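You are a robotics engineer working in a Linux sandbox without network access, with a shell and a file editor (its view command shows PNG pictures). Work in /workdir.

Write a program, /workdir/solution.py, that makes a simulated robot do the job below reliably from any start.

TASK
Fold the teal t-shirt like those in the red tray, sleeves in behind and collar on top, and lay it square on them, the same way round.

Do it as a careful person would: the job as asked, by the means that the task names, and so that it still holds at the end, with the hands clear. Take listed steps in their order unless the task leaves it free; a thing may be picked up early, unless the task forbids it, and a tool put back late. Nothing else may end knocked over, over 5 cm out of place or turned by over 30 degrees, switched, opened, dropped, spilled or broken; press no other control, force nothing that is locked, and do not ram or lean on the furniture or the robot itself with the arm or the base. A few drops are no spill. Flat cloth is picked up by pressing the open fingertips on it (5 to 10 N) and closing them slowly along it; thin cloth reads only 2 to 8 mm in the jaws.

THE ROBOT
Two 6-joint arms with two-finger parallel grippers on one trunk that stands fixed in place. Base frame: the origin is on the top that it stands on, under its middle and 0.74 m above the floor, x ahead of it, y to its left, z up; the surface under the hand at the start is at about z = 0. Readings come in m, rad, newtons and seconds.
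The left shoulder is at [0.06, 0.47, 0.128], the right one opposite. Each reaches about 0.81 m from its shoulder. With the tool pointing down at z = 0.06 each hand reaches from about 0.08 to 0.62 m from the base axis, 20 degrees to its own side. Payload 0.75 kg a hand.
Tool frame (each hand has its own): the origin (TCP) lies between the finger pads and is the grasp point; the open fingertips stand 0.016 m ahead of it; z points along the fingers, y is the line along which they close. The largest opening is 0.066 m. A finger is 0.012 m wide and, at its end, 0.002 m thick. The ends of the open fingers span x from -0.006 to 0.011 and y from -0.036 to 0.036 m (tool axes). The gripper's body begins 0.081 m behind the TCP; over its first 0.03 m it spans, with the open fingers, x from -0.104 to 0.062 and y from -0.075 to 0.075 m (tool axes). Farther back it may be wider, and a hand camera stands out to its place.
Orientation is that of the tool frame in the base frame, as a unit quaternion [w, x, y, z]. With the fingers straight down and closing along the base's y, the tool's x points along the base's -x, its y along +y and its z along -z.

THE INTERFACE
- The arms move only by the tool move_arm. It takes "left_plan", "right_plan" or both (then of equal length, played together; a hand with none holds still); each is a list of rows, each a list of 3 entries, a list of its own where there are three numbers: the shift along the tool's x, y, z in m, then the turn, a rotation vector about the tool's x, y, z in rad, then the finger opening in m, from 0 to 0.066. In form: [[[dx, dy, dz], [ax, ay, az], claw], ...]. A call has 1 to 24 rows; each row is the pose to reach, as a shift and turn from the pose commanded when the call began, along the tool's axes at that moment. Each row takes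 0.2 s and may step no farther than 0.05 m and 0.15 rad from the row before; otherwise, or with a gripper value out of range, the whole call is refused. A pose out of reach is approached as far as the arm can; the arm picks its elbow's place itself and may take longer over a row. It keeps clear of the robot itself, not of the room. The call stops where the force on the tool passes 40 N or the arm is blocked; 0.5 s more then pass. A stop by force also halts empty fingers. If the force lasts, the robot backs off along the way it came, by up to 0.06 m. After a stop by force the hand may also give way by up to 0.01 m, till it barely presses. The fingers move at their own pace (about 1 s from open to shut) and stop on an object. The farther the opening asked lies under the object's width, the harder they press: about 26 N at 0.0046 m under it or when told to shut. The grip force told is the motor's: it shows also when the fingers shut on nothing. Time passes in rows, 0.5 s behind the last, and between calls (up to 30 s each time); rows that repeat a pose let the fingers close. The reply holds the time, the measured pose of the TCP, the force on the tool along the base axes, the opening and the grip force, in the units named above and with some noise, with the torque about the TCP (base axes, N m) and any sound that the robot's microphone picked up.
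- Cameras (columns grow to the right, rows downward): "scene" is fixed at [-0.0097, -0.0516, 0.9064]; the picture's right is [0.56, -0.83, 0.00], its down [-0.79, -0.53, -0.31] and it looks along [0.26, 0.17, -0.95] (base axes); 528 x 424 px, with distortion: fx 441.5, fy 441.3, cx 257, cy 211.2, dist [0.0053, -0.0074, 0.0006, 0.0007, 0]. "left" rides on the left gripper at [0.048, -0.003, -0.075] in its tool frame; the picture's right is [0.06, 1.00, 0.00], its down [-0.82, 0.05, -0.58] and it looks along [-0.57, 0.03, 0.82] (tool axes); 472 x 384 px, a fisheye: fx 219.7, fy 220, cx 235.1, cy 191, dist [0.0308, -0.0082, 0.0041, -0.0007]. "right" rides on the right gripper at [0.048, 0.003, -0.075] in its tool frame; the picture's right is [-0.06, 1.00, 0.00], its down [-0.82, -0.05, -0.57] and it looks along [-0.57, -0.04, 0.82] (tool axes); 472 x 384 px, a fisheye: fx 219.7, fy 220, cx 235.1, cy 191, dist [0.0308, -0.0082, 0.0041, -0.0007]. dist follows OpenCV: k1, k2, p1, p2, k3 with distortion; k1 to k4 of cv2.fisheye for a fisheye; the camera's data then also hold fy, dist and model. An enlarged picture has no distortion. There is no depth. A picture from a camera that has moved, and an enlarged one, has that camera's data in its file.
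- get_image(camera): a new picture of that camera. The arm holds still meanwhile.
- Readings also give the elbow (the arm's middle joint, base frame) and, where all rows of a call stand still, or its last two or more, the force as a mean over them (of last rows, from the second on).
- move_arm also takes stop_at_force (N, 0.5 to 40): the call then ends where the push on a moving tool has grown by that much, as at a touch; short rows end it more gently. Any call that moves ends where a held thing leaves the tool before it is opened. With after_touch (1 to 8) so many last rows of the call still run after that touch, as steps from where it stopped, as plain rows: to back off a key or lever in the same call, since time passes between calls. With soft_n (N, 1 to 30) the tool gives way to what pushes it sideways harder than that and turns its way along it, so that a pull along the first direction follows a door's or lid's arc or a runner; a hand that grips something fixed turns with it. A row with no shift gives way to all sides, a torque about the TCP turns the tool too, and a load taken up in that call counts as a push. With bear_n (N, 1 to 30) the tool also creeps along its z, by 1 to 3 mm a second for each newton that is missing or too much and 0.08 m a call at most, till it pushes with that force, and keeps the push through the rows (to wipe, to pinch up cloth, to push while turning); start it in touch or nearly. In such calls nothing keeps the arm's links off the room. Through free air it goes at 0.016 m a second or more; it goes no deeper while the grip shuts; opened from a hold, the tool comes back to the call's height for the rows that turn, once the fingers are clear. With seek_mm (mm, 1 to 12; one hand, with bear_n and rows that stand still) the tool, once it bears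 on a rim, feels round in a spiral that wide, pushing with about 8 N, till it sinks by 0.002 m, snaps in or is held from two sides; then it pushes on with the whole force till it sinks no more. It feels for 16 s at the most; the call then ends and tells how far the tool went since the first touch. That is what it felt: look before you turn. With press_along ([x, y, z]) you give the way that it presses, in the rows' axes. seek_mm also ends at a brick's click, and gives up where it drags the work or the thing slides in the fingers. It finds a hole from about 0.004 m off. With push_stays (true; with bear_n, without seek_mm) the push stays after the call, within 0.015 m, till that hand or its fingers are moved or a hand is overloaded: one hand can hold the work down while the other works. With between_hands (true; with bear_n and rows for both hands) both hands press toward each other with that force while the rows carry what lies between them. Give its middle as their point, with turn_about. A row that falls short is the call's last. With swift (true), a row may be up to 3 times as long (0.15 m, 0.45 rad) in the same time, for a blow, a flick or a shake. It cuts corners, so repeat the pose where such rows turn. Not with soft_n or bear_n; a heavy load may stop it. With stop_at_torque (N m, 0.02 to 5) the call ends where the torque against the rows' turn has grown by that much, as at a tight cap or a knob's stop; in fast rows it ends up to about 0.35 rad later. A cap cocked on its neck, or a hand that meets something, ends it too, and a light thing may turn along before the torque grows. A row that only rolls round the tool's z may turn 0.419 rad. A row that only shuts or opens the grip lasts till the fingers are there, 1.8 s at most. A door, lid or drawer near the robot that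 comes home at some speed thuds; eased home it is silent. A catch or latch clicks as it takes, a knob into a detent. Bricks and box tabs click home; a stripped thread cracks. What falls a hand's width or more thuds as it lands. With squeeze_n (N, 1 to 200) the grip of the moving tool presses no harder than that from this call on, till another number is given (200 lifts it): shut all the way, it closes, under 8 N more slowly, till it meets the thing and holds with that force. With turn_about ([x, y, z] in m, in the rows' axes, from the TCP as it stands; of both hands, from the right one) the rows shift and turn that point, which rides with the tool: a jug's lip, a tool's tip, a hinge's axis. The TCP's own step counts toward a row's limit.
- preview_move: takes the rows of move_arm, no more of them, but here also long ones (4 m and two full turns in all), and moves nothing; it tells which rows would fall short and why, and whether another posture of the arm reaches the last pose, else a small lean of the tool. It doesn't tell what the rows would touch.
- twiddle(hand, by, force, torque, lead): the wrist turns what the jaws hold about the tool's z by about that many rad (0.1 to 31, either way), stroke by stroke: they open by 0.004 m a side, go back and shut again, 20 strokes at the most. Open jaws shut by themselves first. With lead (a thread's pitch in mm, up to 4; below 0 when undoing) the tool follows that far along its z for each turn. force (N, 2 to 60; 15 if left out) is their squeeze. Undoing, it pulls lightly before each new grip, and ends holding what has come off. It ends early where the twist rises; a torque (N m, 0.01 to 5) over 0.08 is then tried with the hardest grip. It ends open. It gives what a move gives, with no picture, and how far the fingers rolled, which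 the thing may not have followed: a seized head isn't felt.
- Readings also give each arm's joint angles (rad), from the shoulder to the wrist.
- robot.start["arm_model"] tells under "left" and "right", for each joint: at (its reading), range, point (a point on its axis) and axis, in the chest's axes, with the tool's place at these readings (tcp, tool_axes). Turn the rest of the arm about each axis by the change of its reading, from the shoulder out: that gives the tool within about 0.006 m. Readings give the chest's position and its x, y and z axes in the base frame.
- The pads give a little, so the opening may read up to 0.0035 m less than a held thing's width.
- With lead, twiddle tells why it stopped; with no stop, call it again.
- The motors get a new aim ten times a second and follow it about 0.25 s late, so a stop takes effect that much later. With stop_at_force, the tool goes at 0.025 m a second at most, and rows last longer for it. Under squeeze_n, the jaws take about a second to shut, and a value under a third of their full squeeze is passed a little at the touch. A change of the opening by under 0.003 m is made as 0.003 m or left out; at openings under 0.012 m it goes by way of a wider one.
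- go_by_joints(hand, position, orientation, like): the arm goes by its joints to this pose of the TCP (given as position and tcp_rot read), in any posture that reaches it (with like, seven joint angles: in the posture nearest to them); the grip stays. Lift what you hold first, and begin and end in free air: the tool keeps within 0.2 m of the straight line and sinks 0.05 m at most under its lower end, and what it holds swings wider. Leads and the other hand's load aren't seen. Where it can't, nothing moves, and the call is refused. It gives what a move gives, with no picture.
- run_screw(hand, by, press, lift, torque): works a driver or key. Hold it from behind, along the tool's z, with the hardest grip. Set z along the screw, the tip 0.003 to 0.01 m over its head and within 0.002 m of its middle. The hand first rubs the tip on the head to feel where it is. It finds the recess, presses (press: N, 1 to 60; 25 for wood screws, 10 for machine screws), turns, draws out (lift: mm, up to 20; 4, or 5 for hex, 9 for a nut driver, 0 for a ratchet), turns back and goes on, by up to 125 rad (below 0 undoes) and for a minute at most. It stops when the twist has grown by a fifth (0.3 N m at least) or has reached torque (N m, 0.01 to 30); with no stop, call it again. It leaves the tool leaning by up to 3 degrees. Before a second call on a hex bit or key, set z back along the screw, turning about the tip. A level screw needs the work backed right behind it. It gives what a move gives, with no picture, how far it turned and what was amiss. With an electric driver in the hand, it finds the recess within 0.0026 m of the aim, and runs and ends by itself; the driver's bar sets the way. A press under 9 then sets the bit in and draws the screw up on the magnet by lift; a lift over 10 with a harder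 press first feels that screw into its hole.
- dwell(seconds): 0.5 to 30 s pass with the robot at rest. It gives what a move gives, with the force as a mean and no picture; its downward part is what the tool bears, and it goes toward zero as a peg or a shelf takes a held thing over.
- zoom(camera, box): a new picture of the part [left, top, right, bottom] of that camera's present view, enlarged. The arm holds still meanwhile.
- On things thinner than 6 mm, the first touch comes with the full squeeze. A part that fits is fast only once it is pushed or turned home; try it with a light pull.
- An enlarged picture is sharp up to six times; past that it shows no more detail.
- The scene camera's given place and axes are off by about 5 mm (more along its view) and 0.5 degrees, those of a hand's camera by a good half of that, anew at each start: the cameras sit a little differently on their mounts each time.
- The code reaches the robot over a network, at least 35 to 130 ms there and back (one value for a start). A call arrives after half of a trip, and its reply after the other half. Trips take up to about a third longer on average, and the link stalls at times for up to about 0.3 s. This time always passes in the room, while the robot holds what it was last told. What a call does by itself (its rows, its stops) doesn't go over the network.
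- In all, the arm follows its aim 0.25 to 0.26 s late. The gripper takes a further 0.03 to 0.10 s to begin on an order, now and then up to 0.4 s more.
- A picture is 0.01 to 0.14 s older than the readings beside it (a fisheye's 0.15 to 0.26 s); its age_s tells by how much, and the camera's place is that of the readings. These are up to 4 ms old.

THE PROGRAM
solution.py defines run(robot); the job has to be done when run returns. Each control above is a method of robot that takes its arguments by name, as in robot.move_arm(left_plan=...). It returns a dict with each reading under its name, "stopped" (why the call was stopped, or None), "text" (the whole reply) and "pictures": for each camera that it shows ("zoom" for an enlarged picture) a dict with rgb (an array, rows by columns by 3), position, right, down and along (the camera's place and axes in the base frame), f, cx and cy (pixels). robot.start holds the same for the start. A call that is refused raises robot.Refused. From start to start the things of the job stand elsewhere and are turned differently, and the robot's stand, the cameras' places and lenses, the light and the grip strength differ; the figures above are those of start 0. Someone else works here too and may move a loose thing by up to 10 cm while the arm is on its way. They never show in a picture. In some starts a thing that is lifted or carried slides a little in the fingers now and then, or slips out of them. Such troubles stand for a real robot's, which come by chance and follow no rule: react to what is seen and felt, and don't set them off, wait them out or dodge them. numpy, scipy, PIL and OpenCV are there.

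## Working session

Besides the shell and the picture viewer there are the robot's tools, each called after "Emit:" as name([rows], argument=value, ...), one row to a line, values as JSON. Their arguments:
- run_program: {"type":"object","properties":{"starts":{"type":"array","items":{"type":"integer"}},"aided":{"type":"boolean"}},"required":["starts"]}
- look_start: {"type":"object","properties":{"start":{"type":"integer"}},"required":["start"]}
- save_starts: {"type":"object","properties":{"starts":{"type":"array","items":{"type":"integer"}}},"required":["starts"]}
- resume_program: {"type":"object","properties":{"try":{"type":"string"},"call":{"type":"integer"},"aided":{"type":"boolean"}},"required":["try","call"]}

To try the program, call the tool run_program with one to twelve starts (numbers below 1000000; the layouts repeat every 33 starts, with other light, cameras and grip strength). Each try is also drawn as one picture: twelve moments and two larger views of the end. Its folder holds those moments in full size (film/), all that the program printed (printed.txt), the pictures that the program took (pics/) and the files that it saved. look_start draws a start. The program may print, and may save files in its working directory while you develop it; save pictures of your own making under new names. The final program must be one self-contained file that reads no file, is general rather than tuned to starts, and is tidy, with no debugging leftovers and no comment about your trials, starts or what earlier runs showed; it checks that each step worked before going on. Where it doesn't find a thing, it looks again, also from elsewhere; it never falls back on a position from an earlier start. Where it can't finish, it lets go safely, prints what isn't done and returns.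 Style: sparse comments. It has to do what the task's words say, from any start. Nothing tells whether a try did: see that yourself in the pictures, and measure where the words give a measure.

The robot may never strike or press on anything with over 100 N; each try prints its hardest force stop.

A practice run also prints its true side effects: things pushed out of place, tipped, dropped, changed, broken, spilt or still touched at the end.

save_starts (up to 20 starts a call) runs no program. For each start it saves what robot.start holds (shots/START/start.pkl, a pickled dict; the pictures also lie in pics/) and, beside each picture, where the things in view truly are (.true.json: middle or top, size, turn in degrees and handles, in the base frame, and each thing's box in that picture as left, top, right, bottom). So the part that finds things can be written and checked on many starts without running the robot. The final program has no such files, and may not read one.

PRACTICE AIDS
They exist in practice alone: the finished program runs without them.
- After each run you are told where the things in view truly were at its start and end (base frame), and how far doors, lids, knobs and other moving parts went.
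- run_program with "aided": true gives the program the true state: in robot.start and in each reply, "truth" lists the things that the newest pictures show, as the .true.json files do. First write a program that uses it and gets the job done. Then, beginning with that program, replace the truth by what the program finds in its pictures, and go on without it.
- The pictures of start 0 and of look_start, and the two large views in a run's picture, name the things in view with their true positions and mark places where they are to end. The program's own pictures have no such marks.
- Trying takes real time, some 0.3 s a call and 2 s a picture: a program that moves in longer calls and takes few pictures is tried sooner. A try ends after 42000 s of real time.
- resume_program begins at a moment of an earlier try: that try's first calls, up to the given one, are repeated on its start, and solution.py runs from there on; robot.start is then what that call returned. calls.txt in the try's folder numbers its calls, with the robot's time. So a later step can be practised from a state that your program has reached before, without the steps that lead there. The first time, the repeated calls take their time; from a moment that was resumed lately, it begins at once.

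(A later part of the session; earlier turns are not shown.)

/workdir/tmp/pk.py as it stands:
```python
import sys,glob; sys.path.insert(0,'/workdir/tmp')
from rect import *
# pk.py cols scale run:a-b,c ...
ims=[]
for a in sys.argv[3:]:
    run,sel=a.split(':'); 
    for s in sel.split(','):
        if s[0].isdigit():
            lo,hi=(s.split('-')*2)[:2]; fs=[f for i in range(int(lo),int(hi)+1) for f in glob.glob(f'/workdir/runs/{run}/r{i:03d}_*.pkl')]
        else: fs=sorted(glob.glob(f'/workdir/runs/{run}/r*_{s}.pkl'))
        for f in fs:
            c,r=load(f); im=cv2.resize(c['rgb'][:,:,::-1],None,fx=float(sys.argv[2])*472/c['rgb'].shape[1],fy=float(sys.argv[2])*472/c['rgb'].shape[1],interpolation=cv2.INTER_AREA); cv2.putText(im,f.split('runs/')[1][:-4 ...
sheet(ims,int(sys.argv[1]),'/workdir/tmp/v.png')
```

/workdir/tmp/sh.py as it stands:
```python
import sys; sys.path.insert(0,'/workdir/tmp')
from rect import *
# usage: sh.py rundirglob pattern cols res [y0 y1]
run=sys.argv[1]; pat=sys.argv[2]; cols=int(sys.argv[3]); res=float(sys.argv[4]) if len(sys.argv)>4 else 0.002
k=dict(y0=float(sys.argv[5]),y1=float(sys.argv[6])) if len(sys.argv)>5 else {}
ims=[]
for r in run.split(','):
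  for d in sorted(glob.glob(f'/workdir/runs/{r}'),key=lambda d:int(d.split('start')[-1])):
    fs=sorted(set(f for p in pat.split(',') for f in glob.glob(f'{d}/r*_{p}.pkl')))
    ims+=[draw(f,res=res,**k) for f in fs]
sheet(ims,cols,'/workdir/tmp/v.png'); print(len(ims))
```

```bash
cd /workdir && cat src/vision.py src/tray.py; cat exp/common2.py exp/e10.py; cat build.sh
```

```text
CELL = 0.002
CORNER = np.array([-0.1, -0.64])
GRID = CORNER + CELL * np.stack(np.meshgrid(np.arange(440), np.arange(640), indexing="ij"), axis=-1)

# Half of the shirt's outline from the hem's middle to the neck: across, then up.
PATTERN = np.array([[0, 0], [0.158, 0], [0.159, 0.255], [0.204, 0.252], [0.245, 0.336],
                    [0.128, 0.397], [0.06, 0.424], [0.05, 0.436], [0.025, 0.427], [0, 0.425]])
HALF, SHOULDER_TOP, LENGTH = PATTERN[1, 0], PATTERN[5, 1], PATTERN[-1, 1]


class Frame:
    """A place and direction on the table, with coordinates across (to the left) and up."""

    def __init__(self, origin, turn):
        self.origin, self.turn = np.asarray(origin, float), turn
        self.up, self.across = along(turn), along(turn + np.pi / 2)

    def point(self, p):
        return self.origin + np.asarray(p, float) @ np.array([self.across, self.up])

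    def local(self, p):
        return (np.asarray(p, float) - self.origin) @ np.array([self.across, self.up]).T


def pixels(picture, points):
    d = points - picture["position"]
    x, y, z = d @ picture["right"], d @ picture["down"], d @ picture["along"]
    k = picture.get("dist")
    if picture.get("model") == "fisheye":
        r = np.hypot(x, y) + 1e-9
        t = np.arctan2(r, z)
        scale = np.where(t < 1.1, t * np.polyval([*k[3::-1], 1], t * t) / r, 1e3)
    else:
        scale = 1 / np.maximum(z, 1e-3)
        if k is not None:
            scale = scale * np.polyval([k[1], k[0], 1], np.minimum((x * x + y * y) * scale ** 2, 1))
    return ((picture["cx"] + picture["f"] * x * scale).astype(np.float32),
            (picture["cy"] + picture.get("fy", picture["f"]) * y * scale).astype(np.float32))


def project(picture, layer, points, height):
    u, v = pixels(picture, np.concatenate([points, np.full(points.shape[:-1] + (1,), height)], axis=-1))
    return cv2.remap(layer.astype(np.float32), u, v, cv2.INTER_LINEAR)


def opened(mask, size):
    return cv2.morphologyEx(mask.astype(np.uint8), cv2.MORPH_OPEN, np.ones((size, size))) > 0


def grown(mask, size):
    return cv2.dilate(mask.astype(np.uint8), cv2.getStructuringElement(cv2.MORPH_ELLIPSE, (size, size))) > 0


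def fingers(picture):
    """Where the fingers lie in a hand's picture."""
    rows, columns = np.indices(picture["rgb"].shape[:2])
    if "opening" not in picture:
        return rows < 0
    outward = np.abs(columns - picture["cx"]) - 1170 * picture["opening"]
    return (rows > picture["cy"] - 60 + 0.2 * outward) & (outward > 0.12 * (rows - picture["cy"]) - 6)


def colours(picture):
    """Masks of the picture: teal, red, yellow, and what the robot's own dark parts don't hide."""
    if "masks" not in picture:
        r, g, b = np.moveaxis(np.log(cv2.GaussianBlur(picture["rgb"].astype(np.float32), (0, 0), 0.8) + 4), -1, 0)
        cool, blue = g - r, b - g
        teal = opened((cool > 0.15) & (cool - blue > 0.2) & (blue > -0.25) & (g > np.log(24)), 2)
        hidden = opened(~teal & (g < np.log(125)) & ((cool + blue > -0.16) | (g < np.log(22))), 5)
        picture["masks"] = {"teal": teal, "seen": (teal | ~grown(hidden, 5)) & ~fingers(picture),
                            "red": opened((cool - 0.8 * blue < -0.18) & (blue > -0.25), 2),
                            "yellow": opened((blue < -0.35) & (cool > 0.05 + 0.3 * blue), 2)}
    return picture["masks"]


def signs(picture, points, height, colour="teal"):
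    """Over points at a height: 1 where the colour is, -1 where it isn't, 0 where that isn't seen."""
    masks = colours(picture)
    return project(picture, masks["seen"] * (2.0 * masks[colour] - 1), points, height)


def sample(raster, points):
    index = (np.asarray(points) - CORNER) / CELL
    return ndimage.map_coordinates(raster, np.moveaxis(index, -1, 0), order=1, mode="nearest")


def largest(mask):
    labels, count = ndimage.label(mask)
    return labels == 1 + np.argmax(np.bincount(labels.ravel(), minlength=2)[1:]) if count else mask


def shift_to_match(raster, picture, spot, height, spread, limit):
    """How far the picture shows the raster's teal shape around spot shifted, and how well they agree."""
    inner, outer = int(2.2 * spread / CELL), int(limit / CELL)
    steps = np.arange(-inner - outer, inner + outer + 1) * CELL
    offsets = np.stack(np.meshgrid(steps, steps, indexing="ij"), axis=-1)
    middle = offsets[outer:-outer, outer:-outer]
    wanted = (sample(raster, spot + middle) * np.exp(-(middle ** 2).sum(-1) / (2 * spread ** 2))).astype(np.float32)
    seen = signs(picture, spot + offsets, height)
    overlap = cv2.matchTemplate(np.abs(seen), np.abs(wanted), cv2.TM_CCORR) / np.abs(wanted).sum()
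    agreement = cv2.matchTemplate(seen, wanted, cv2.TM_CCORR) / np.abs(wanted).sum() / (overlap + 0.01)
    shifts = offsets[inner:-inner, inner:-inner]
    best = np.unravel_index(np.argmax(agreement - 0.06 * (shifts ** 2).sum(-1) / limit ** 2), agreement.shape)
    return shifts[best], agreement[best]


def turned(picture, turn):
    rot = Rotation.from_rotvec(turn)
    return dict(picture, **{axis: rot.apply(picture[axis]) for axis in ("right", "down", "along")})


class View:
    """The table from above, put together from pictures."""

    def __init__(self, picture, height=0.004):
        self.height, self.pictures = height, [picture]
        self.teal = signs(picture, GRID, height)
        self.trace()

    def add(self, picture):
        """Fills unseen parts from a hand's picture, whose aim is first matched to what is known."""
        border = grown(self.shape, 31) & grown(~self.shape, 31) & (np.abs(self.teal) > 0.9)
        if border.sum() > 300:
            points, known = GRID[border][None, ::5], self.teal[border][::5]
            masks = colours(picture)
            layer = masks["seen"] * (2.0 * masks["teal"] - 1)
            turn = np.zeros(3)
            for blur in (8, 2):
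                soft, seen = (cv2.GaussianBlur(m.astype(np.float32), (0, 0), blur) for m in (layer, masks["seen"]))

                def mismatch(t):
                    camera = turned(picture, t)
                    cover = project(camera, seen, points, self.height)[0]
                    return (t @ t - project(camera, soft, points, self.height)[0] @ known / (cover.sum() + 20))

                turn = minimize(mismatch, turn, method="Nelder-Mead", options={
                    "initial_simplex": turn + np.r_[np.zeros((1, 3)), np.eye(3) * blur * 0.005],
                    "xatol": 1e-3, "fatol": 1e-3}).x
            picture = turned(picture, turn)
        self.pictures.append(picture)
        self.teal = np.clip(self.teal + 2 * (1 - np.abs(self.teal)) * signs(picture, GRID, self.height), -1, 1)
        self.trace()

    def trace(self):
        self.shape = ndimage.binary_fill_holes(largest(opened(self.teal > 0.05, 2)))
        self.area = self.shape.sum() * CELL ** 2
        unseen = opened(~self.shape & (self.teal > -0.5), 3)
        self.sign = np.where(self.shape, 1, np.where(unseen, 0, -1)).astype(np.float32)
        rim = self.shape & grown(~self.shape, 3)
        self.cut = GRID[rim & grown(unseen, 5)]
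        self.outline = GRID[rim]
        mask = self.shape.astype(np.uint8)
        self.depth = CELL * np.where(self.shape, cv2.distanceTransform(mask, cv2.DIST_L2, 5) - 0.5,
                                     0.5 - cv2.distanceTransform(1 - mask, cv2.DIST_L2, 5))

    def layer(self, pick):
        """pick(picture) over the table, from the first picture that sees each place."""
        out, todo = np.zeros(self.shape.shape, np.float32), np.ones(self.shape.shape, bool)
        for picture in self.pictures:
            here = todo & (project(picture, colours(picture)["seen"], GRID, self.height) > 0.9)
            out[here] = project(picture, pick(picture), GRID, self.height)[here]
            todo &= ~here
        return out

    def edge(self, start, direction):
        """Where the way from start along direction leaves the cloth."""
        way = start + np.arange(0, 0.5, 0.001)[:, None] * direction
        return way[np.argmax(sample(self.depth, way) < 0)]


def stitches(corners, pitch=0.008):
    """Points along a half outline and its mirror image."""
    points = np.concatenate([np.linspace(a, b, int(np.linalg.norm(b - a) / pitch) + 1, endpoint=False)
                             for a, b in zip(corners[:-1], corners[1:])])
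    return np.r_[points, points * [-1, 1]]


HEM_PART = stitches(np.r_[PATTERN[:2], [[HALF, 0.17]]])
TOP_PART = stitches(PATTERN[5:])


def misfit(view, frame, points):
    return np.abs(sample(view.depth, frame.point(points)))


def fit(view, frame, points):
    found = least_squares(lambda q: sample(view.depth, Frame(q[:2], q[2]).point(points)),
                          [*frame.origin, frame.turn], loss="cauchy", f_scale=0.003,
                          x_scale=[0.01, 0.01, 0.05], max_nfev=25)
    return Frame(found.x[:2], found.x[2])


def find_hem(view):
    """The shirt's frame from its hem and sides, and the share of them that the outline shows."""
    contour = max(cv2.findContours(view.shape.astype(np.uint8), cv2.RETR_EXTERNAL, cv2.CHAIN_APPROX_NONE)[0], key=len)
    corners = CORNER + CELL * cv2.approxPolyDP(cv2.convexHull(contour), 0.006 / CELL, True)[:, 0, ::-1]
    middle = GRID[view.shape].mean(axis=0)
    guesses = []
    for a in corners:
        for b in corners:
            frame = Frame((a + b) / 2, angle(b - a) - np.pi / 2)
            if abs(np.linalg.norm(b - a) - 2 * HALF) < 0.06 and frame.local(middle)[1] > 0:
                guesses.append((np.minimum(misfit(view, frame, HEM_PART), 0.03).mean(), frame))
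    best = None, 0.0
    for _, frame in sorted(guesses, key=lambda guess: guess[0])[:4]:
        frame = fit(view, frame, HEM_PART)
        share = np.mean(np.exp(-(misfit(view, frame, HEM_PART) / 0.012) ** 2))
        if share > best[1]:
            best = frame, share
    return best


def find_ends(view):
    """The two points of the outline that lie farthest apart."""
    hull = cv2.convexHull(view.outline.astype(np.float32))[:, 0].astype(float)
    far = np.linalg.norm(hull[:, None] - hull, axis=-1)
    return hull[list(np.unravel_index(np.argmax(far), far.shape))]


def beyond(frame, size, points):
    """How far the points lie outside the rectangle of that size around the frame's origin."""
    return (np.abs(frame.local(points)) - np.asarray(size) / 2).max(axis=-1)


def rectangle(outline, turn):
    """The rectangle that most of the outline follows: its middle's frame, and its width and length."""
    span = np.percentile(Frame((0, 0), turn).local(outline), [5, 95], axis=0)
    guess = [*Frame((0, 0), turn).point(span.mean(axis=0)), turn, *(span[1] - span[0])]
    q = least_squares(lambda q: beyond(Frame(q[:2], q[2]), q[3:], outline), guess, loss="soft_l1",
                      f_scale=0.004, x_scale=[0.01, 0.01, 0.05, 0.01, 0.01], max_nfev=40).x
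    return Frame(q[:2], q[2]), q[3:]


TRAY, RIM = np.array([0.245, 0.29]), 0.012
PILE, PILE_TOP = np.array([0.185, 0.218]), 0.046


def rim_points(picture):
    """The tray's outer edge, where the picture shows it against the table."""
    red = signs(picture, GRID, RIM, "red")
    shape = largest(grown(red > 0.05, 9)) & (red > 0.05)
    if shape.sum() < 100:
        return np.zeros((0, 2))
    hull = cv2.convexHull(np.argwhere(shape)[:, ::-1].astype(np.int32))
    inside = cv2.fillConvexPoly(np.zeros(shape.shape, np.uint8), hull, 1) > 0
    cloth = (signs(picture, GRID, RIM, "yellow") > 0) | (signs(picture, GRID, RIM) > 0)
    clear = ~shape & grown(~inside, 5) & (red < -0.05) & ~grown(cloth, 3)
    return GRID[shape & grown(clear, 3) & ~grown(opened(np.abs(red) < 0.05, 2), 7)]


def adjusted(picture, error):
    """The picture with its camera's usual errors of turn and place applied so many times."""
    turn = (0.05 if "opening" in picture else 0.009) * error[:3]
    return dict(turned(picture, turn), position=picture["position"] + 0.005 * error[3:])


def fit_tray(pictures):
    """The tray's frame (either way round), the first picture put right, and the rim's share that it shows."""
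    rims = [rim_points(picture) for picture in pictures]
    if len(rims[0]) < 100:
        return None, pictures[0], 0.0
    axes = [np.array([picture[axis] for axis in ("right", "down", "along")]) for picture in pictures]
    rays = [(np.c_[rim, np.full(len(rim), RIM)] - picture["position"]) @ axis.T
            for rim, picture, axis in zip(rims, pictures, axes)]

    def gaps(q, i):
        camera = adjusted(pictures[i], q[3 + 6 * i:9 + 6 * i])
        ray = rays[i] @ np.array([camera[axis] for axis in ("right", "down", "along")])
        points = camera["position"][:2] + ray[:, :2] * (RIM - camera["position"][2]) / ray[:, 2:]
        return beyond(Frame(q[:2], q[2]), TRAY - CELL, points)

    def solve(q, reach):
        def misses(q):
            rim = [np.arctan(gaps(q, i) / reach) * min(reach, 0.01) / 0.003 for i in range(len(q) // 6)]
            return np.concatenate(rim + [q[3:]])
        return least_squares(misses, q, x_scale=np.r_[0.01, 0.01, 0.05, np.ones(len(q) - 3)], max_nfev=30)

    middle, _, turn = cv2.minAreaRect(rims[0].astype(np.float32))
    q = min((solve(np.r_[middle, np.radians(turn + quarter), np.zeros(6)], 0.01) for quarter in (0, 90)),
            key=lambda found: found.cost).x
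    q = solve(solve(np.r_[q, np.zeros(6 * len(pictures) - 6)], 0.015).x, 0.003).x
    share = np.sum(np.abs(gaps(q, 0)) < 0.003) * CELL / (1.8 * TRAY.sum())
    log('  tray', q[:2], np.degrees(q[2]).round(1), q[3:], [len(rim) for rim in rims], round(share, 2))  #DEV
    return Frame(q[:2], q[2]), adjusted(pictures[0], q[3:9]), share


def creases(picture, frame, height, reach=0.13):
    """Points in the frame, and how much darker each is than its surroundings."""
    steps = np.arange(-reach, reach, CELL)
    points = np.stack(np.meshgrid(steps, steps, indexing="ij"), axis=-1)
    light = project(picture, np.log(picture["rgb"].sum(axis=-1) + 12.0), frame.point(points), height)
    light = cv2.GaussianBlur(light, (0, 0), 0.8)
    return points, cv2.morphologyEx(light, cv2.MORPH_BLACKHAT, cv2.getStructuringElement(cv2.MORPH_ELLIPSE, (9, 9)))


def neckline(picture, frame, height):
    """How clearly a front neckline shows at the frame's upper end, and where its middle is across."""
    points, dark = creases(picture, frame, height)
    turns = np.linspace(-1.15, 1.15, 21)
    scores = {}
    for across in np.arange(-0.024, 0.025, 0.002):
        for up in np.arange(0.07, 0.115, 0.002):
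            arc = np.c_[across + 0.056 * np.sin(turns), up - 0.058 * np.cos(turns)]
            line = ndimage.map_coordinates(dark, ((arc - points[0, 0]) / CELL).T, order=1)
            scores[across, up] = np.mean(np.sort(line)[:15])
    best = max(scores, key=scores.get)
    return scores[best], best


V={}
def terr(fr):
    t=truth('tray')
    if t: log('  TRAY err',1000*(fr.origin-t['centre'][:2]),np.degrees(wrap(fr.turn-np.radians(t['yaw']+90))).round(1),t['centre'],t['yaw'])
def look(A,name,h=0.004):
    view=A.survey(h); log('LOOK',name,round(view.area,4),len(view.pictures),{k:v for k,v in (truth() or {}).items() if k in('own_corners','neck','top_z','lies_open')}); keep(A,{'pictures':{'scene':{k:v for k,v in view.pictures[0].items() if k!='masks'}},'truth':_D['truth']},'V'+name); _D['calls']-=1; return view
def final(A):
    A.park(); c=shot(A,'scene','end'); u,v=pixels(c,np.array([at(A.tray.point(p),z) for p in TRAY/2*[[1,1],[1,-1],[-1,1],[-1,-1]] for z in(0,.07)]))
    box=[max(u.min()-12,0),max(v.min()-12,0),min(u.max()+12,527),min(v.max()+12,423)]
    if box[2]-box[0]>60 and box[3]-box[1]>60: shot(A,'scene','Zend',box)
LAY={0: (0.205, 0.037), 1: (0.224, -0.034), 2: (0.281, -0.073), 3: (0.356, -0.089), 4: (0.323, -0.081), 5: (0.417, -0.047), 6: (0.416, 0.083), 7: (0.22, 0.065), 8: (0.415, 0.014), 9: (0.257, -0.011), 10: (0.356, -0.061), 11: (0.376, -0.08), 12: (0.357, -0.087), 13: (0.326, -0.056), 14: (0.303, 0.013), 15: (0.225, 0.056), 16: (0.374, -0.125), 17: (0.306, -0.056), 18: (0.285, 0.036), 19: (0.293, -0.123), 20: (0.332, -0.044), 21: (0.22, -0.035), 22: (0.366, -0.098), 23: (0.351, 0.033), 24: (0.298, -0.092), 25: (0.323, -0.047), 26: (0.283, -0.013), 27: (0.32, -0.018), 28: (0.324, 0.049), 29: (0.348, -0.016), 30: (0.269, 0.011), 31: (0.434, -0.06),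 32: (0.29, 0.013)}
def pick(T,table):
    return table[min(table,key=lambda k:np.hypot(LAY[k][0]-T[0]['centre'][0],LAY[k][1]-T[0]['centre'][1]))]
def run(robot):
    A=Job(robot); T=robot.start['truth']; _D['truth']=T
    V.update(zip(('hz','inset','inside','opening','tilt','rt','rz','short','fi','ft','z'),pick(T,{
      17:(.014,.02,.012,.044,.15,.25,.03,.015,.008,0,.145),
      9:(.03,.02,.008,.034,.15,.25,.04,.015,.008,.15,.145),
      2:(.014,.028,.008,.034,0,.25,.03,.015,.008,0,.13),
      29:(.03,.016,.012,.044,.25,.1,.03,.015,.004,0,.145),
      14:(.014,.02,.010,.04,.1,.35,.045,.01,.012,.15,.16),
      6:(.03,.024,.010,.04,.2,0,.04,.02,.008,0,.145)}))); log(V)
    try: A.work()
    except Setback as e:
        log('SETBACK',e,A.reading['text']); print('setback',e); A.grip(HANDS,0.04); look(A,'fail')
    A.park()
#!/bin/bash
cd /workdir; cat src/motion.py src/dev.py src/vision.py src/tray.py src/hands.py "$@" > solution.py
```

Emit:
run_program(starts=[182,174,167,194,179,171], aided=true)

```text
start 182: the program ran to its end; ended at 245 s after 198 calls; force stops 0; side effects: none; picture: runs/016_start182/film.png
truly, at the start (base frame, m): teal t-shirt middle [0.306, -0.056, 0.032], its own corners (two of the hem, then the upper outer ends) [[0.377, -0.02, 0.001], [0.314, -0.056, 0.001], [0.222, 0.015, 0.001], [0.387, -0.105, 0.001]], the middle of its top edge [0.22, -0.068, 0.005], 20% lying open; folded yellow t-shirt middle [0.318, 0.303, 0.035], turned 87.0 degrees; folded white t-shirt middle [0.32, 0.303, 0.014], turned 85.0 degrees; red linen tray middle [0.321, 0.3, 0.007], turned 86.0 degrees
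truly, at the end (base frame, m): teal t-shirt middle [0.339, 0.282, 0.058], its own corners (two of the hem, then the upper outer ends) [[0.26, 0.161, 0.003], [0.263, 0.354, 0.065], [0.331, 0.289, 0.071], [0.36, 0.287, 0.054]], the middle of its top edge [0.227, 0.308, 0.047], 30% lying open; folded yellow t-shirt middle [0.323, 0.296, 0.035], turned 84.0 degrees; folded white t-shirt middle [0.325, 0.298, 0.014], turned 82.0 degrees; red linen tray middle [0.326, 0.293, 0.007], turned 83.0 degrees

start 174: the program ran to its end; ended at 106 s after 75 calls; force stops 2, the hardest at 45 N; side effects: none; picture: runs/016_start174/film.png
truly, at the start (base frame, m): teal t-shirt middle [0.257, -0.011, 0.032], its own corners (two of the hem, then the upper outer ends) [[0.336, -0.006, 0.001], [0.264, -0.015, 0.001], [0.206, 0.086, 0.001], [0.313, -0.087, 0.001]], the middle of its top edge [0.173, 0.01, 0.005], 20% lying open; folded yellow t-shirt middle [0.355, 0.313, 0.035], turned 94.0 degrees; folded white t-shirt middle [0.355, 0.308, 0.014], turned 91.0 degrees; red linen tray middle [0.358, 0.31, 0.007], turned 93.0 degrees
truly, at the end (base frame, m): teal t-shirt middle [0.314, -0.076, 0.01], its own corners (two of the hem, then the upper outer ends) [[0.096, -0.151, 0.025], [0.092, -0.046, 0.027], [0.398, -0.053, 0.018], [0.367, -0.097, 0.024]], the middle of its top edge [0.513, -0.045, 0.002], 47% lying open; folded yellow t-shirt middle [0.355, 0.313, 0.035], turned 94.0 degrees; folded white t-shirt middle [0.355, 0.308, 0.014], turned 91.0 degrees; red linen tray middle [0.358, 0.31, 0.007], turned 93.0 degrees
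setback the fingers shut on nothing

start 167: the program ran to its end; ended at 203 s after 159 calls; force stops 0; side effects: none; picture: runs/016_start167/film.png
truly, at the start (base frame, m): teal t-shirt middle [0.281, -0.073, 0.032], its own corners (two of the hem, then the upper outer ends) [[0.36, -0.076, 0.001], [0.287, -0.077, 0.001], [0.242, 0.03, 0.001], [0.328, -0.155, 0.001]], the middle of its top edge [0.2, -0.042, 0.005], 21% lying open; folded yellow t-shirt middle [0.313, 0.336, 0.035], turned 81.0 degrees; folded white t-shirt middle [0.315, 0.338, 0.014], turned 78.0 degrees; red linen tray middle [0.316, 0.333, 0.007], turned 80.0 degrees
truly, at the end (base frame, m): teal t-shirt middle [0.33, 0.321, 0.056], its own corners (two of the hem, then the upper outer ends) [[0.206, 0.19, 0.002], [0.228, 0.404, 0.057], [0.372, 0.415, 0.067], [0.34, 0.256, 0.053]], the middle of its top edge [0.255, 0.38, 0.061], 34% lying open; red linen tray middle [0.328, 0.321, 0.007], turned 75.0 degrees

start 194: the program ran to its end; ended at 185 s after 149 calls; force stops 0; side effects: none; picture: runs/016_start194/film.png
truly, at the start (base frame, m): teal t-shirt middle [0.348, -0.016, 0.032], its own corners (two of the hem, then the upper outer ends) [[0.419, 0.02, 0.001], [0.356, -0.016, 0.001], [0.263, 0.055, 0.001], [0.429, -0.064, 0.001]], the middle of its top edge [0.262, -0.029, 0.005], 21% lying open; folded yellow t-shirt middle [0.375, 0.36, 0.035], turned 98.0 degrees; folded white t-shirt middle [0.375, 0.352, 0.014], turned 96.0 degrees; red linen tray middle [0.378, 0.358, 0.007], turned 97.0 degrees
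truly, at the end (base frame, m): teal t-shirt middle [0.395, 0.329, 0.057], its own corners (two of the hem, then the upper outer ends) [[0.307, 0.251, 0.054], [0.283, 0.388, 0.054], [0.377, 0.406, 0.068], [0.459, 0.282, 0.054]], the middle of its top edge [0.295, 0.296, 0.057], 29% lying open; folded yellow t-shirt middle [0.379, 0.354, 0.035], turned 99.0 degrees; folded white t-shirt middle [0.379, 0.345, 0.014], turned 96.0 degrees; red linen tray middle [0.381, 0.351, 0.007], turned 98.0 degrees

start 179: the program ran to its end; ended at 320 s after 238 calls; force stops 0; side effects: none; picture: runs/016_start179/film.png
truly, at the start (base frame, m): teal t-shirt middle [0.303, 0.013, 0.032], its own corners (two of the hem, then the upper outer ends) [[0.381, 0.026, 0.001], [0.31, 0.01, 0.001], [0.244, 0.107, 0.001], [0.365, -0.058, 0.001]], the middle of its top edge [0.217, 0.028, 0.005], 21% lying open; folded yellow t-shirt middle [0.381, 0.356, 0.035], turned 84.0 degrees; folded white t-shirt middle [0.383, 0.358, 0.014], turned 81.0 degrees; red linen tray middle [0.384, 0.352, 0.007], turned 83.0 degrees
truly, at the end (base frame, m): teal t-shirt middle [0.415, 0.324, 0.06], its own corners (two of the hem, then the upper outer ends) [[0.294, 0.257, 0.046], [0.329, 0.385, 0.054], [0.452, 0.4, 0.064], [0.434, 0.286, 0.059]], the middle of its top edge [0.309, 0.339, 0.054], 27% lying open; folded yellow t-shirt middle [0.397, 0.344, 0.035], turned 78.0 degrees; folded white t-shirt middle [0.399, 0.344, 0.014], turned 76.0 degrees; red linen tray middle [0.399, 0.34, 0.007], turned 77.0 degrees
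setback the tray could not be slid into place

start 171: the program ran to its end; ended at 142 s after 97 calls; force stops 0; side effects: none; picture: runs/016_start171/film.png
truly, at the start (base frame, m): teal t-shirt middle [0.416, 0.083, 0.032], its own corners (two of the hem, then the upper outer ends) [[0.495, 0.084, 0.001], [0.422, 0.079, 0.001], [0.37, 0.183, 0.001], [0.468, 0.004, 0.001]], the middle of its top edge [0.333, 0.109, 0.005], 21% lying open; folded yellow t-shirt middle [0.364, 0.329, 0.035], turned 106.0 degrees; folded white t-shirt middle [0.365, 0.32, 0.014], turned 103.0 degrees; red linen tray middle [0.367, 0.327, 0.007], turned 104.0 degrees
truly, at the end (base frame, m): teal t-shirt middle [0.299, -0.081, 0.008], its own corners (two of the hem, then the upper outer ends) [[0.099, -0.196, 0.013], [0.081, -0.04, 0.027], [0.389, -0.017, 0.019], [0.383, -0.095, 0.012]], the middle of its top edge [0.497, -0.066, 0.002], 52% lying open; folded yellow t-shirt middle [0.364, 0.329, 0.035], turned 106.0 degrees; folded white t-shirt middle [0.365, 0.32, 0.014], turned 103.0 degrees; red linen tray middle [0.367, 0.327, 0.007], turned 104.0 degrees
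setback the fingers shut on nothing
```

```bash
cd /workdir && cp -r src old/src016 && rm -f tmp/v.png; python3 tmp/sh.py '016_*' 'Vf1,Vf-1,Vnear,Vfolded,Vbundle' 5 0.0019 -0.35 0.2; ls runs/016_start182
```

```text
25
calls.txt
film
film.png
log.txt
pics
printed.txt
r001_scene.pkl
r002_left.pkl
r003_scene.pkl
r004_left.pkl
r005_left.pkl
r006_scene.pkl
r007_left.pkl
r008_scene.pkl
r009_right.pkl
r010_Vs0.pkl
r011_left.pkl
r012_right.pkl
r013_shut.pkl
r014_shut.pkl
r015_scene.pkl
r016_right.pkl
r017_right.pkl
r018_Vs1.pkl
r019_left.pkl
r020_right.pkl
r021_shut.pkl
r022_shut.pkl
r023_scene.pkl
r024_right.pkl
r025_right.pkl
r026_Vs2.pkl
r027_left.pkl
r028_right.pkl
r029_shut.pkl
r030_shut.pkl
r031_scene.pkl
r032_right.pkl
r033_right.pkl
r034_Vf1.pkl
r035_right.pkl
r036_left.pkl
r037_shut.pkl
r038_shut.pkl
r039_scene.pkl
r040_right.pkl
r041_Vf-1.pkl
r042_right.pkl
r043_shut.pkl
r044_scene.pkl
r045_right.pkl
r046_Vnear.pkl
r047_left.pkl
r048_right.pkl
r049_shut.pkl
r050_shut.pkl
r051_scene.pkl
r052_down.pkl
r053_down.pkl
r054_scene.pkl
r055_right.pkl
r056_Vfolded.pkl
r057_scene.pkl
r058_left.pkl
r059_left.pkl
r060_scene.pkl
r061_left.pkl
r062_left.pkl
r063_scene.pkl
r064_left.pkl
r065_scene.pkl
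r066_right.pkl
r067_Vbundle.pkl
r068_left.pkl
r069_right.pkl
r070_shut.pkl
r071_shut.pkl
r072_air.pkl
r073_laid.pkl
r074_laid.pkl
r075_scene.pkl
r076_left.pkl
r077_end.pkl
r078_Zend.pkl
r079_scene.pkl
r080_left.pkl
r081_left.pkl
r082_scene.pkl
r083_left.pkl
r084_end.pkl
r085_Zend.pkl
solution.py
```

View /workdir/tmp/v.png

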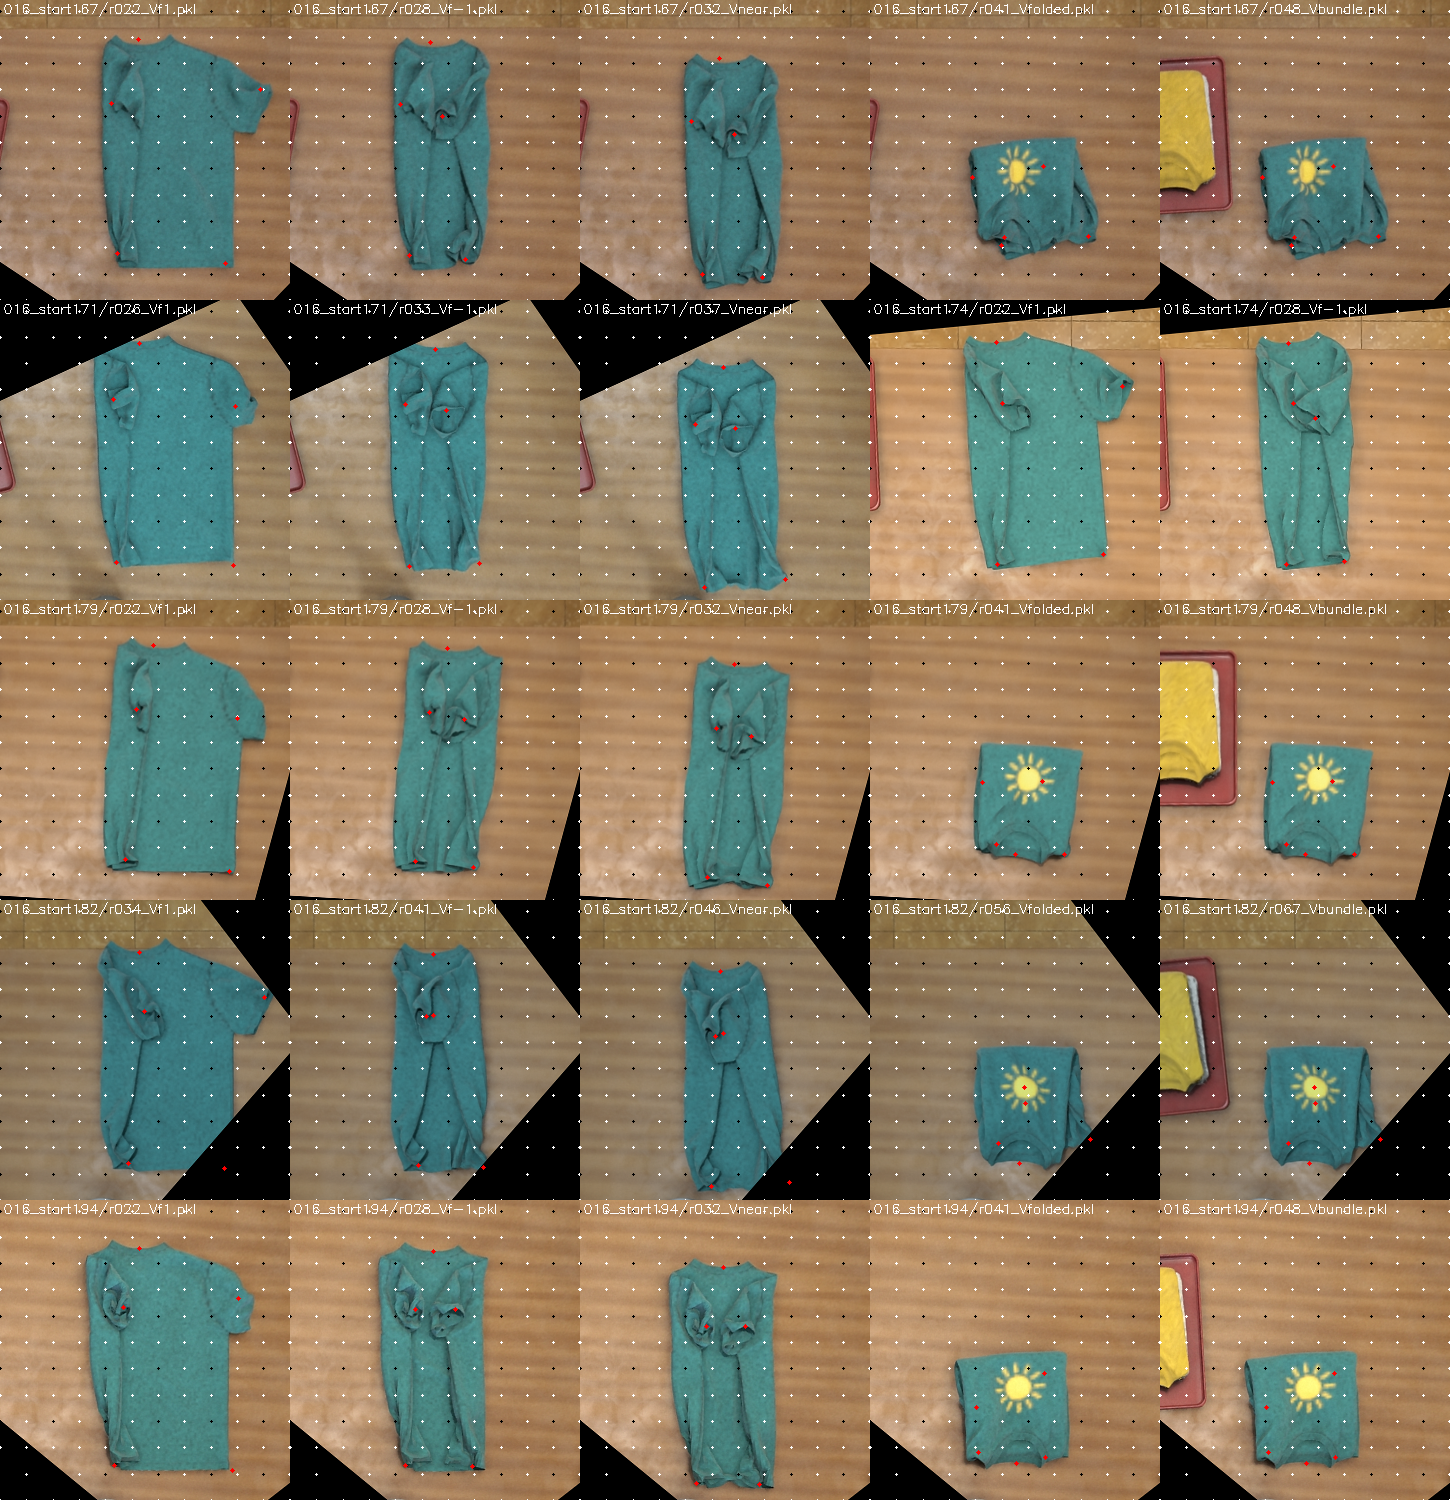

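```bash
cd /workdir && rm -f tmp/v.png; python3 tmp/pk.py 4 0.8 016_start182:air,Zend 016_start167:air,Zend 016_start194:air,Zend 016_start179:air,Zend; grep -h -E "INSPECT|bundle |drag|SETBACK|edges" runs/016_*/log.txt | cut -c1-330
```

```text
  edges 1 [0.065 0.08  0.089 0.086 0.087]
  edges -1 [0.074 0.091 0.094 0.091 0.097]
drag 0.08600000000000001 top 0.41700000000000004 gap 0.11033399538716054
LOOK bundle 0.0425 1 {'top_z': 0.054, 'own_corners': [[0.171, -0.215, 0.006], [0.154, -0.048, 0.019], [0.283, 0.007, 0.025], [0.305, -0.129, 0.01]], 'lies_open': 0.29, 'neck': [0.169, -0.054, 0.022]}
bundle [ 0.247 -0.102] 11.465088172772463 0.20845179682376805 0.20535604350785008
INSPECT [-0.     0.018] 10.5 [0.211 0.188] 0.035 (np.float32(0.014101653), (np.float64(0.012000000000000031), np.float64(0.08400000000000002))) 33 {'name': 'teal t-shirt', 'centre': [0.371, 0.201, 0.056], 'corners': [[0.451, 0.298, 0.058], [0.24, 0.259, 0.046], [0.293, 0.038, 0.002], [0.469, 0.112, 0.055]], 'top_z': 0.084, 'own_
INSPECT [0.001 0.019] 13.2 [0.215 0.19 ] 0.037 (np.float32(0.01825264), (np.float64(0.01000000000000003), np.float64(0.08400000000000002))) 15 {'name': 'teal t-shirt', 'centre': [0.33, 0.321, 0.056], 'corners': [[0.223, 0.416, 0.046], [0.206, 0.19, 0.002], [0.398, 0.207, 0.055], [0.436, 0.39, 0.057]], 'top_z': 0.084, 'own_corner
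  edges 1 [0.075 0.089 0.092 0.092 0.091]
  edges -1 [0.072 0.082 0.095 0.098 0.108]
SETBACK the fingers shut on nothing time_s: 136.6
  edges 1 [0.076 0.084 0.086 0.081 0.077]
  edges -1 [0.064 0.072 0.088 0.093 0.105]
SETBACK the fingers shut on nothing time_s: 100.6
  edges 1 [0.088 0.094 0.092 0.082 0.08 ]
  edges -1 [0.069 0.076 0.097 0.099 0.103]
drag 0.07300000000000001 top 0.4025 gap 0.12250123538286312
LOOK bundle 0.0384 1 {'top_z': 0.045, 'own_corners': [[0.137, -0.168, 0.006], [0.157, -0.04, 0.01], [0.274, -0.013, 0.02], [0.276, -0.126, 0.014]], 'lies_open': 0.26, 'neck': [0.137, -0.075, 0.008]}
bundle [ 0.235 -0.092] -5.379547762342251 0.18436481918570774 0.2062748186078486
INSPECT [ 0.014 -0.015] 1.7 [0.19 0.2 ] 0.022 (np.float32(0.030791061), (np.float64(0.014000000000000033), np.float64(0.10400000000000004))) 5 {'name': 'teal t-shirt', 'centre': [0.395, 0.171, 0.06], 'corners': [[0.475, 0.267, 0.053], [0.285, 0.255, 0.058], [0.294, 0.077, 0.046], [0.488, 0.08, 0.055]], 'top_z': 0.085, 'own_corne
SETBACK the tray could not be slid into place time_s: 315.6
  edges 1 [0.074 0.09  0.085 0.074 0.072]
  edges -1 [0.087 0.087 0.096 0.091 0.089]
drag 0.07999999999999997 top 0.4105 gap 0.12902875780025372
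LOOK bundle 0.0421 2 {'top_z': 0.052, 'own_corners': [[0.165, -0.218, 0.002], [0.159, -0.043, 0.019], [0.234, -0.094, 0.027], [0.264, -0.092, 0.008]], 'lies_open': 0.29, 'neck': [0.12, -0.084, 0.002]}
bundle [ 0.233 -0.103] 2.7933927141601917 0.19637000930848664 0.2125767697908257
INSPECT [ 0.007 -0.008] 1.7 [0.187 0.208] 0.027 (np.float32(0.01767868), (np.float64(-0.022), np.float64(0.10800000000000004))) 0 {'name': 'teal t-shirt', 'centre': [0.367, 0.196, 0.058], 'corners': [[0.439, 0.301, 0.053], [0.235, 0.248, 0.052], [0.31, 0.055, 0.007], [0.475, 0.12, 0.053]], 'top_z': 0.095, 'own_corners': [[0.317,
INSPECT [ 0.008 -0.007] 2.1 [0.188 0.21 ] 0.029 (np.float32(0.020990144), (np.float64(0.004000000000000024), np.float64(0.11000000000000004))) 2 {'name': 'teal t-shirt', 'centre': [0.339, 0.282, 0.058], 'corners': [[0.221, 0.362, 0.052], [0.252, 0.157, 0.007], [0.428, 0.184, 0.053], [0.432, 0.368, 0.052]], 'top_z': 0.095, 'own_c
  edges 1 [0.063 0.077 0.098 0.098 0.102]
  edges -1 [0.092 0.096 0.097 0.097 0.104]
drag 0.066 top 0.3855 gap 0.17589929046855707
LOOK bundle 0.0401 1 {'top_z': 0.045, 'own_corners': [[0.131, -0.133, 0.01], [0.141, -0.006, 0.004], [0.226, -0.001, 0.026], [0.291, -0.13, 0.009]], 'lies_open': 0.29, 'neck': [0.121, -0.078, 0.003]}
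bundle [ 0.223 -0.069] 4.531174232944776 0.19633269465986392 0.20029635939742027
INSPECT [ 0.018 -0.006] 3.0 [0.195 0.201] 0.03 (np.float32(0.014306211), (np.float64(-0.022), np.float64(0.10800000000000004))) 6 {'name': 'teal t-shirt', 'centre': [0.372, 0.216, 0.058], 'corners': [[0.446, 0.326, 0.053], [0.262, 0.305, 0.075], [0.286, 0.105, 0.013], [0.475, 0.139, 0.035]], 'top_z': 0.085, 'own_corners': [[0.28
INSPECT [ 0.018 -0.007] 2.9 [0.196 0.201] 0.029 (np.float32(0.010300208), (np.float64(0.02000000000000004), np.float64(0.10400000000000004))) 6 {'name': 'teal t-shirt', 'centre': [0.395, 0.329, 0.057], 'corners': [[0.461, 0.444, 0.053], [0.279, 0.411, 0.075], [0.316, 0.213, 0.014], [0.503, 0.259, 0.035]], 'top_z': 0.084, 'own_co
```

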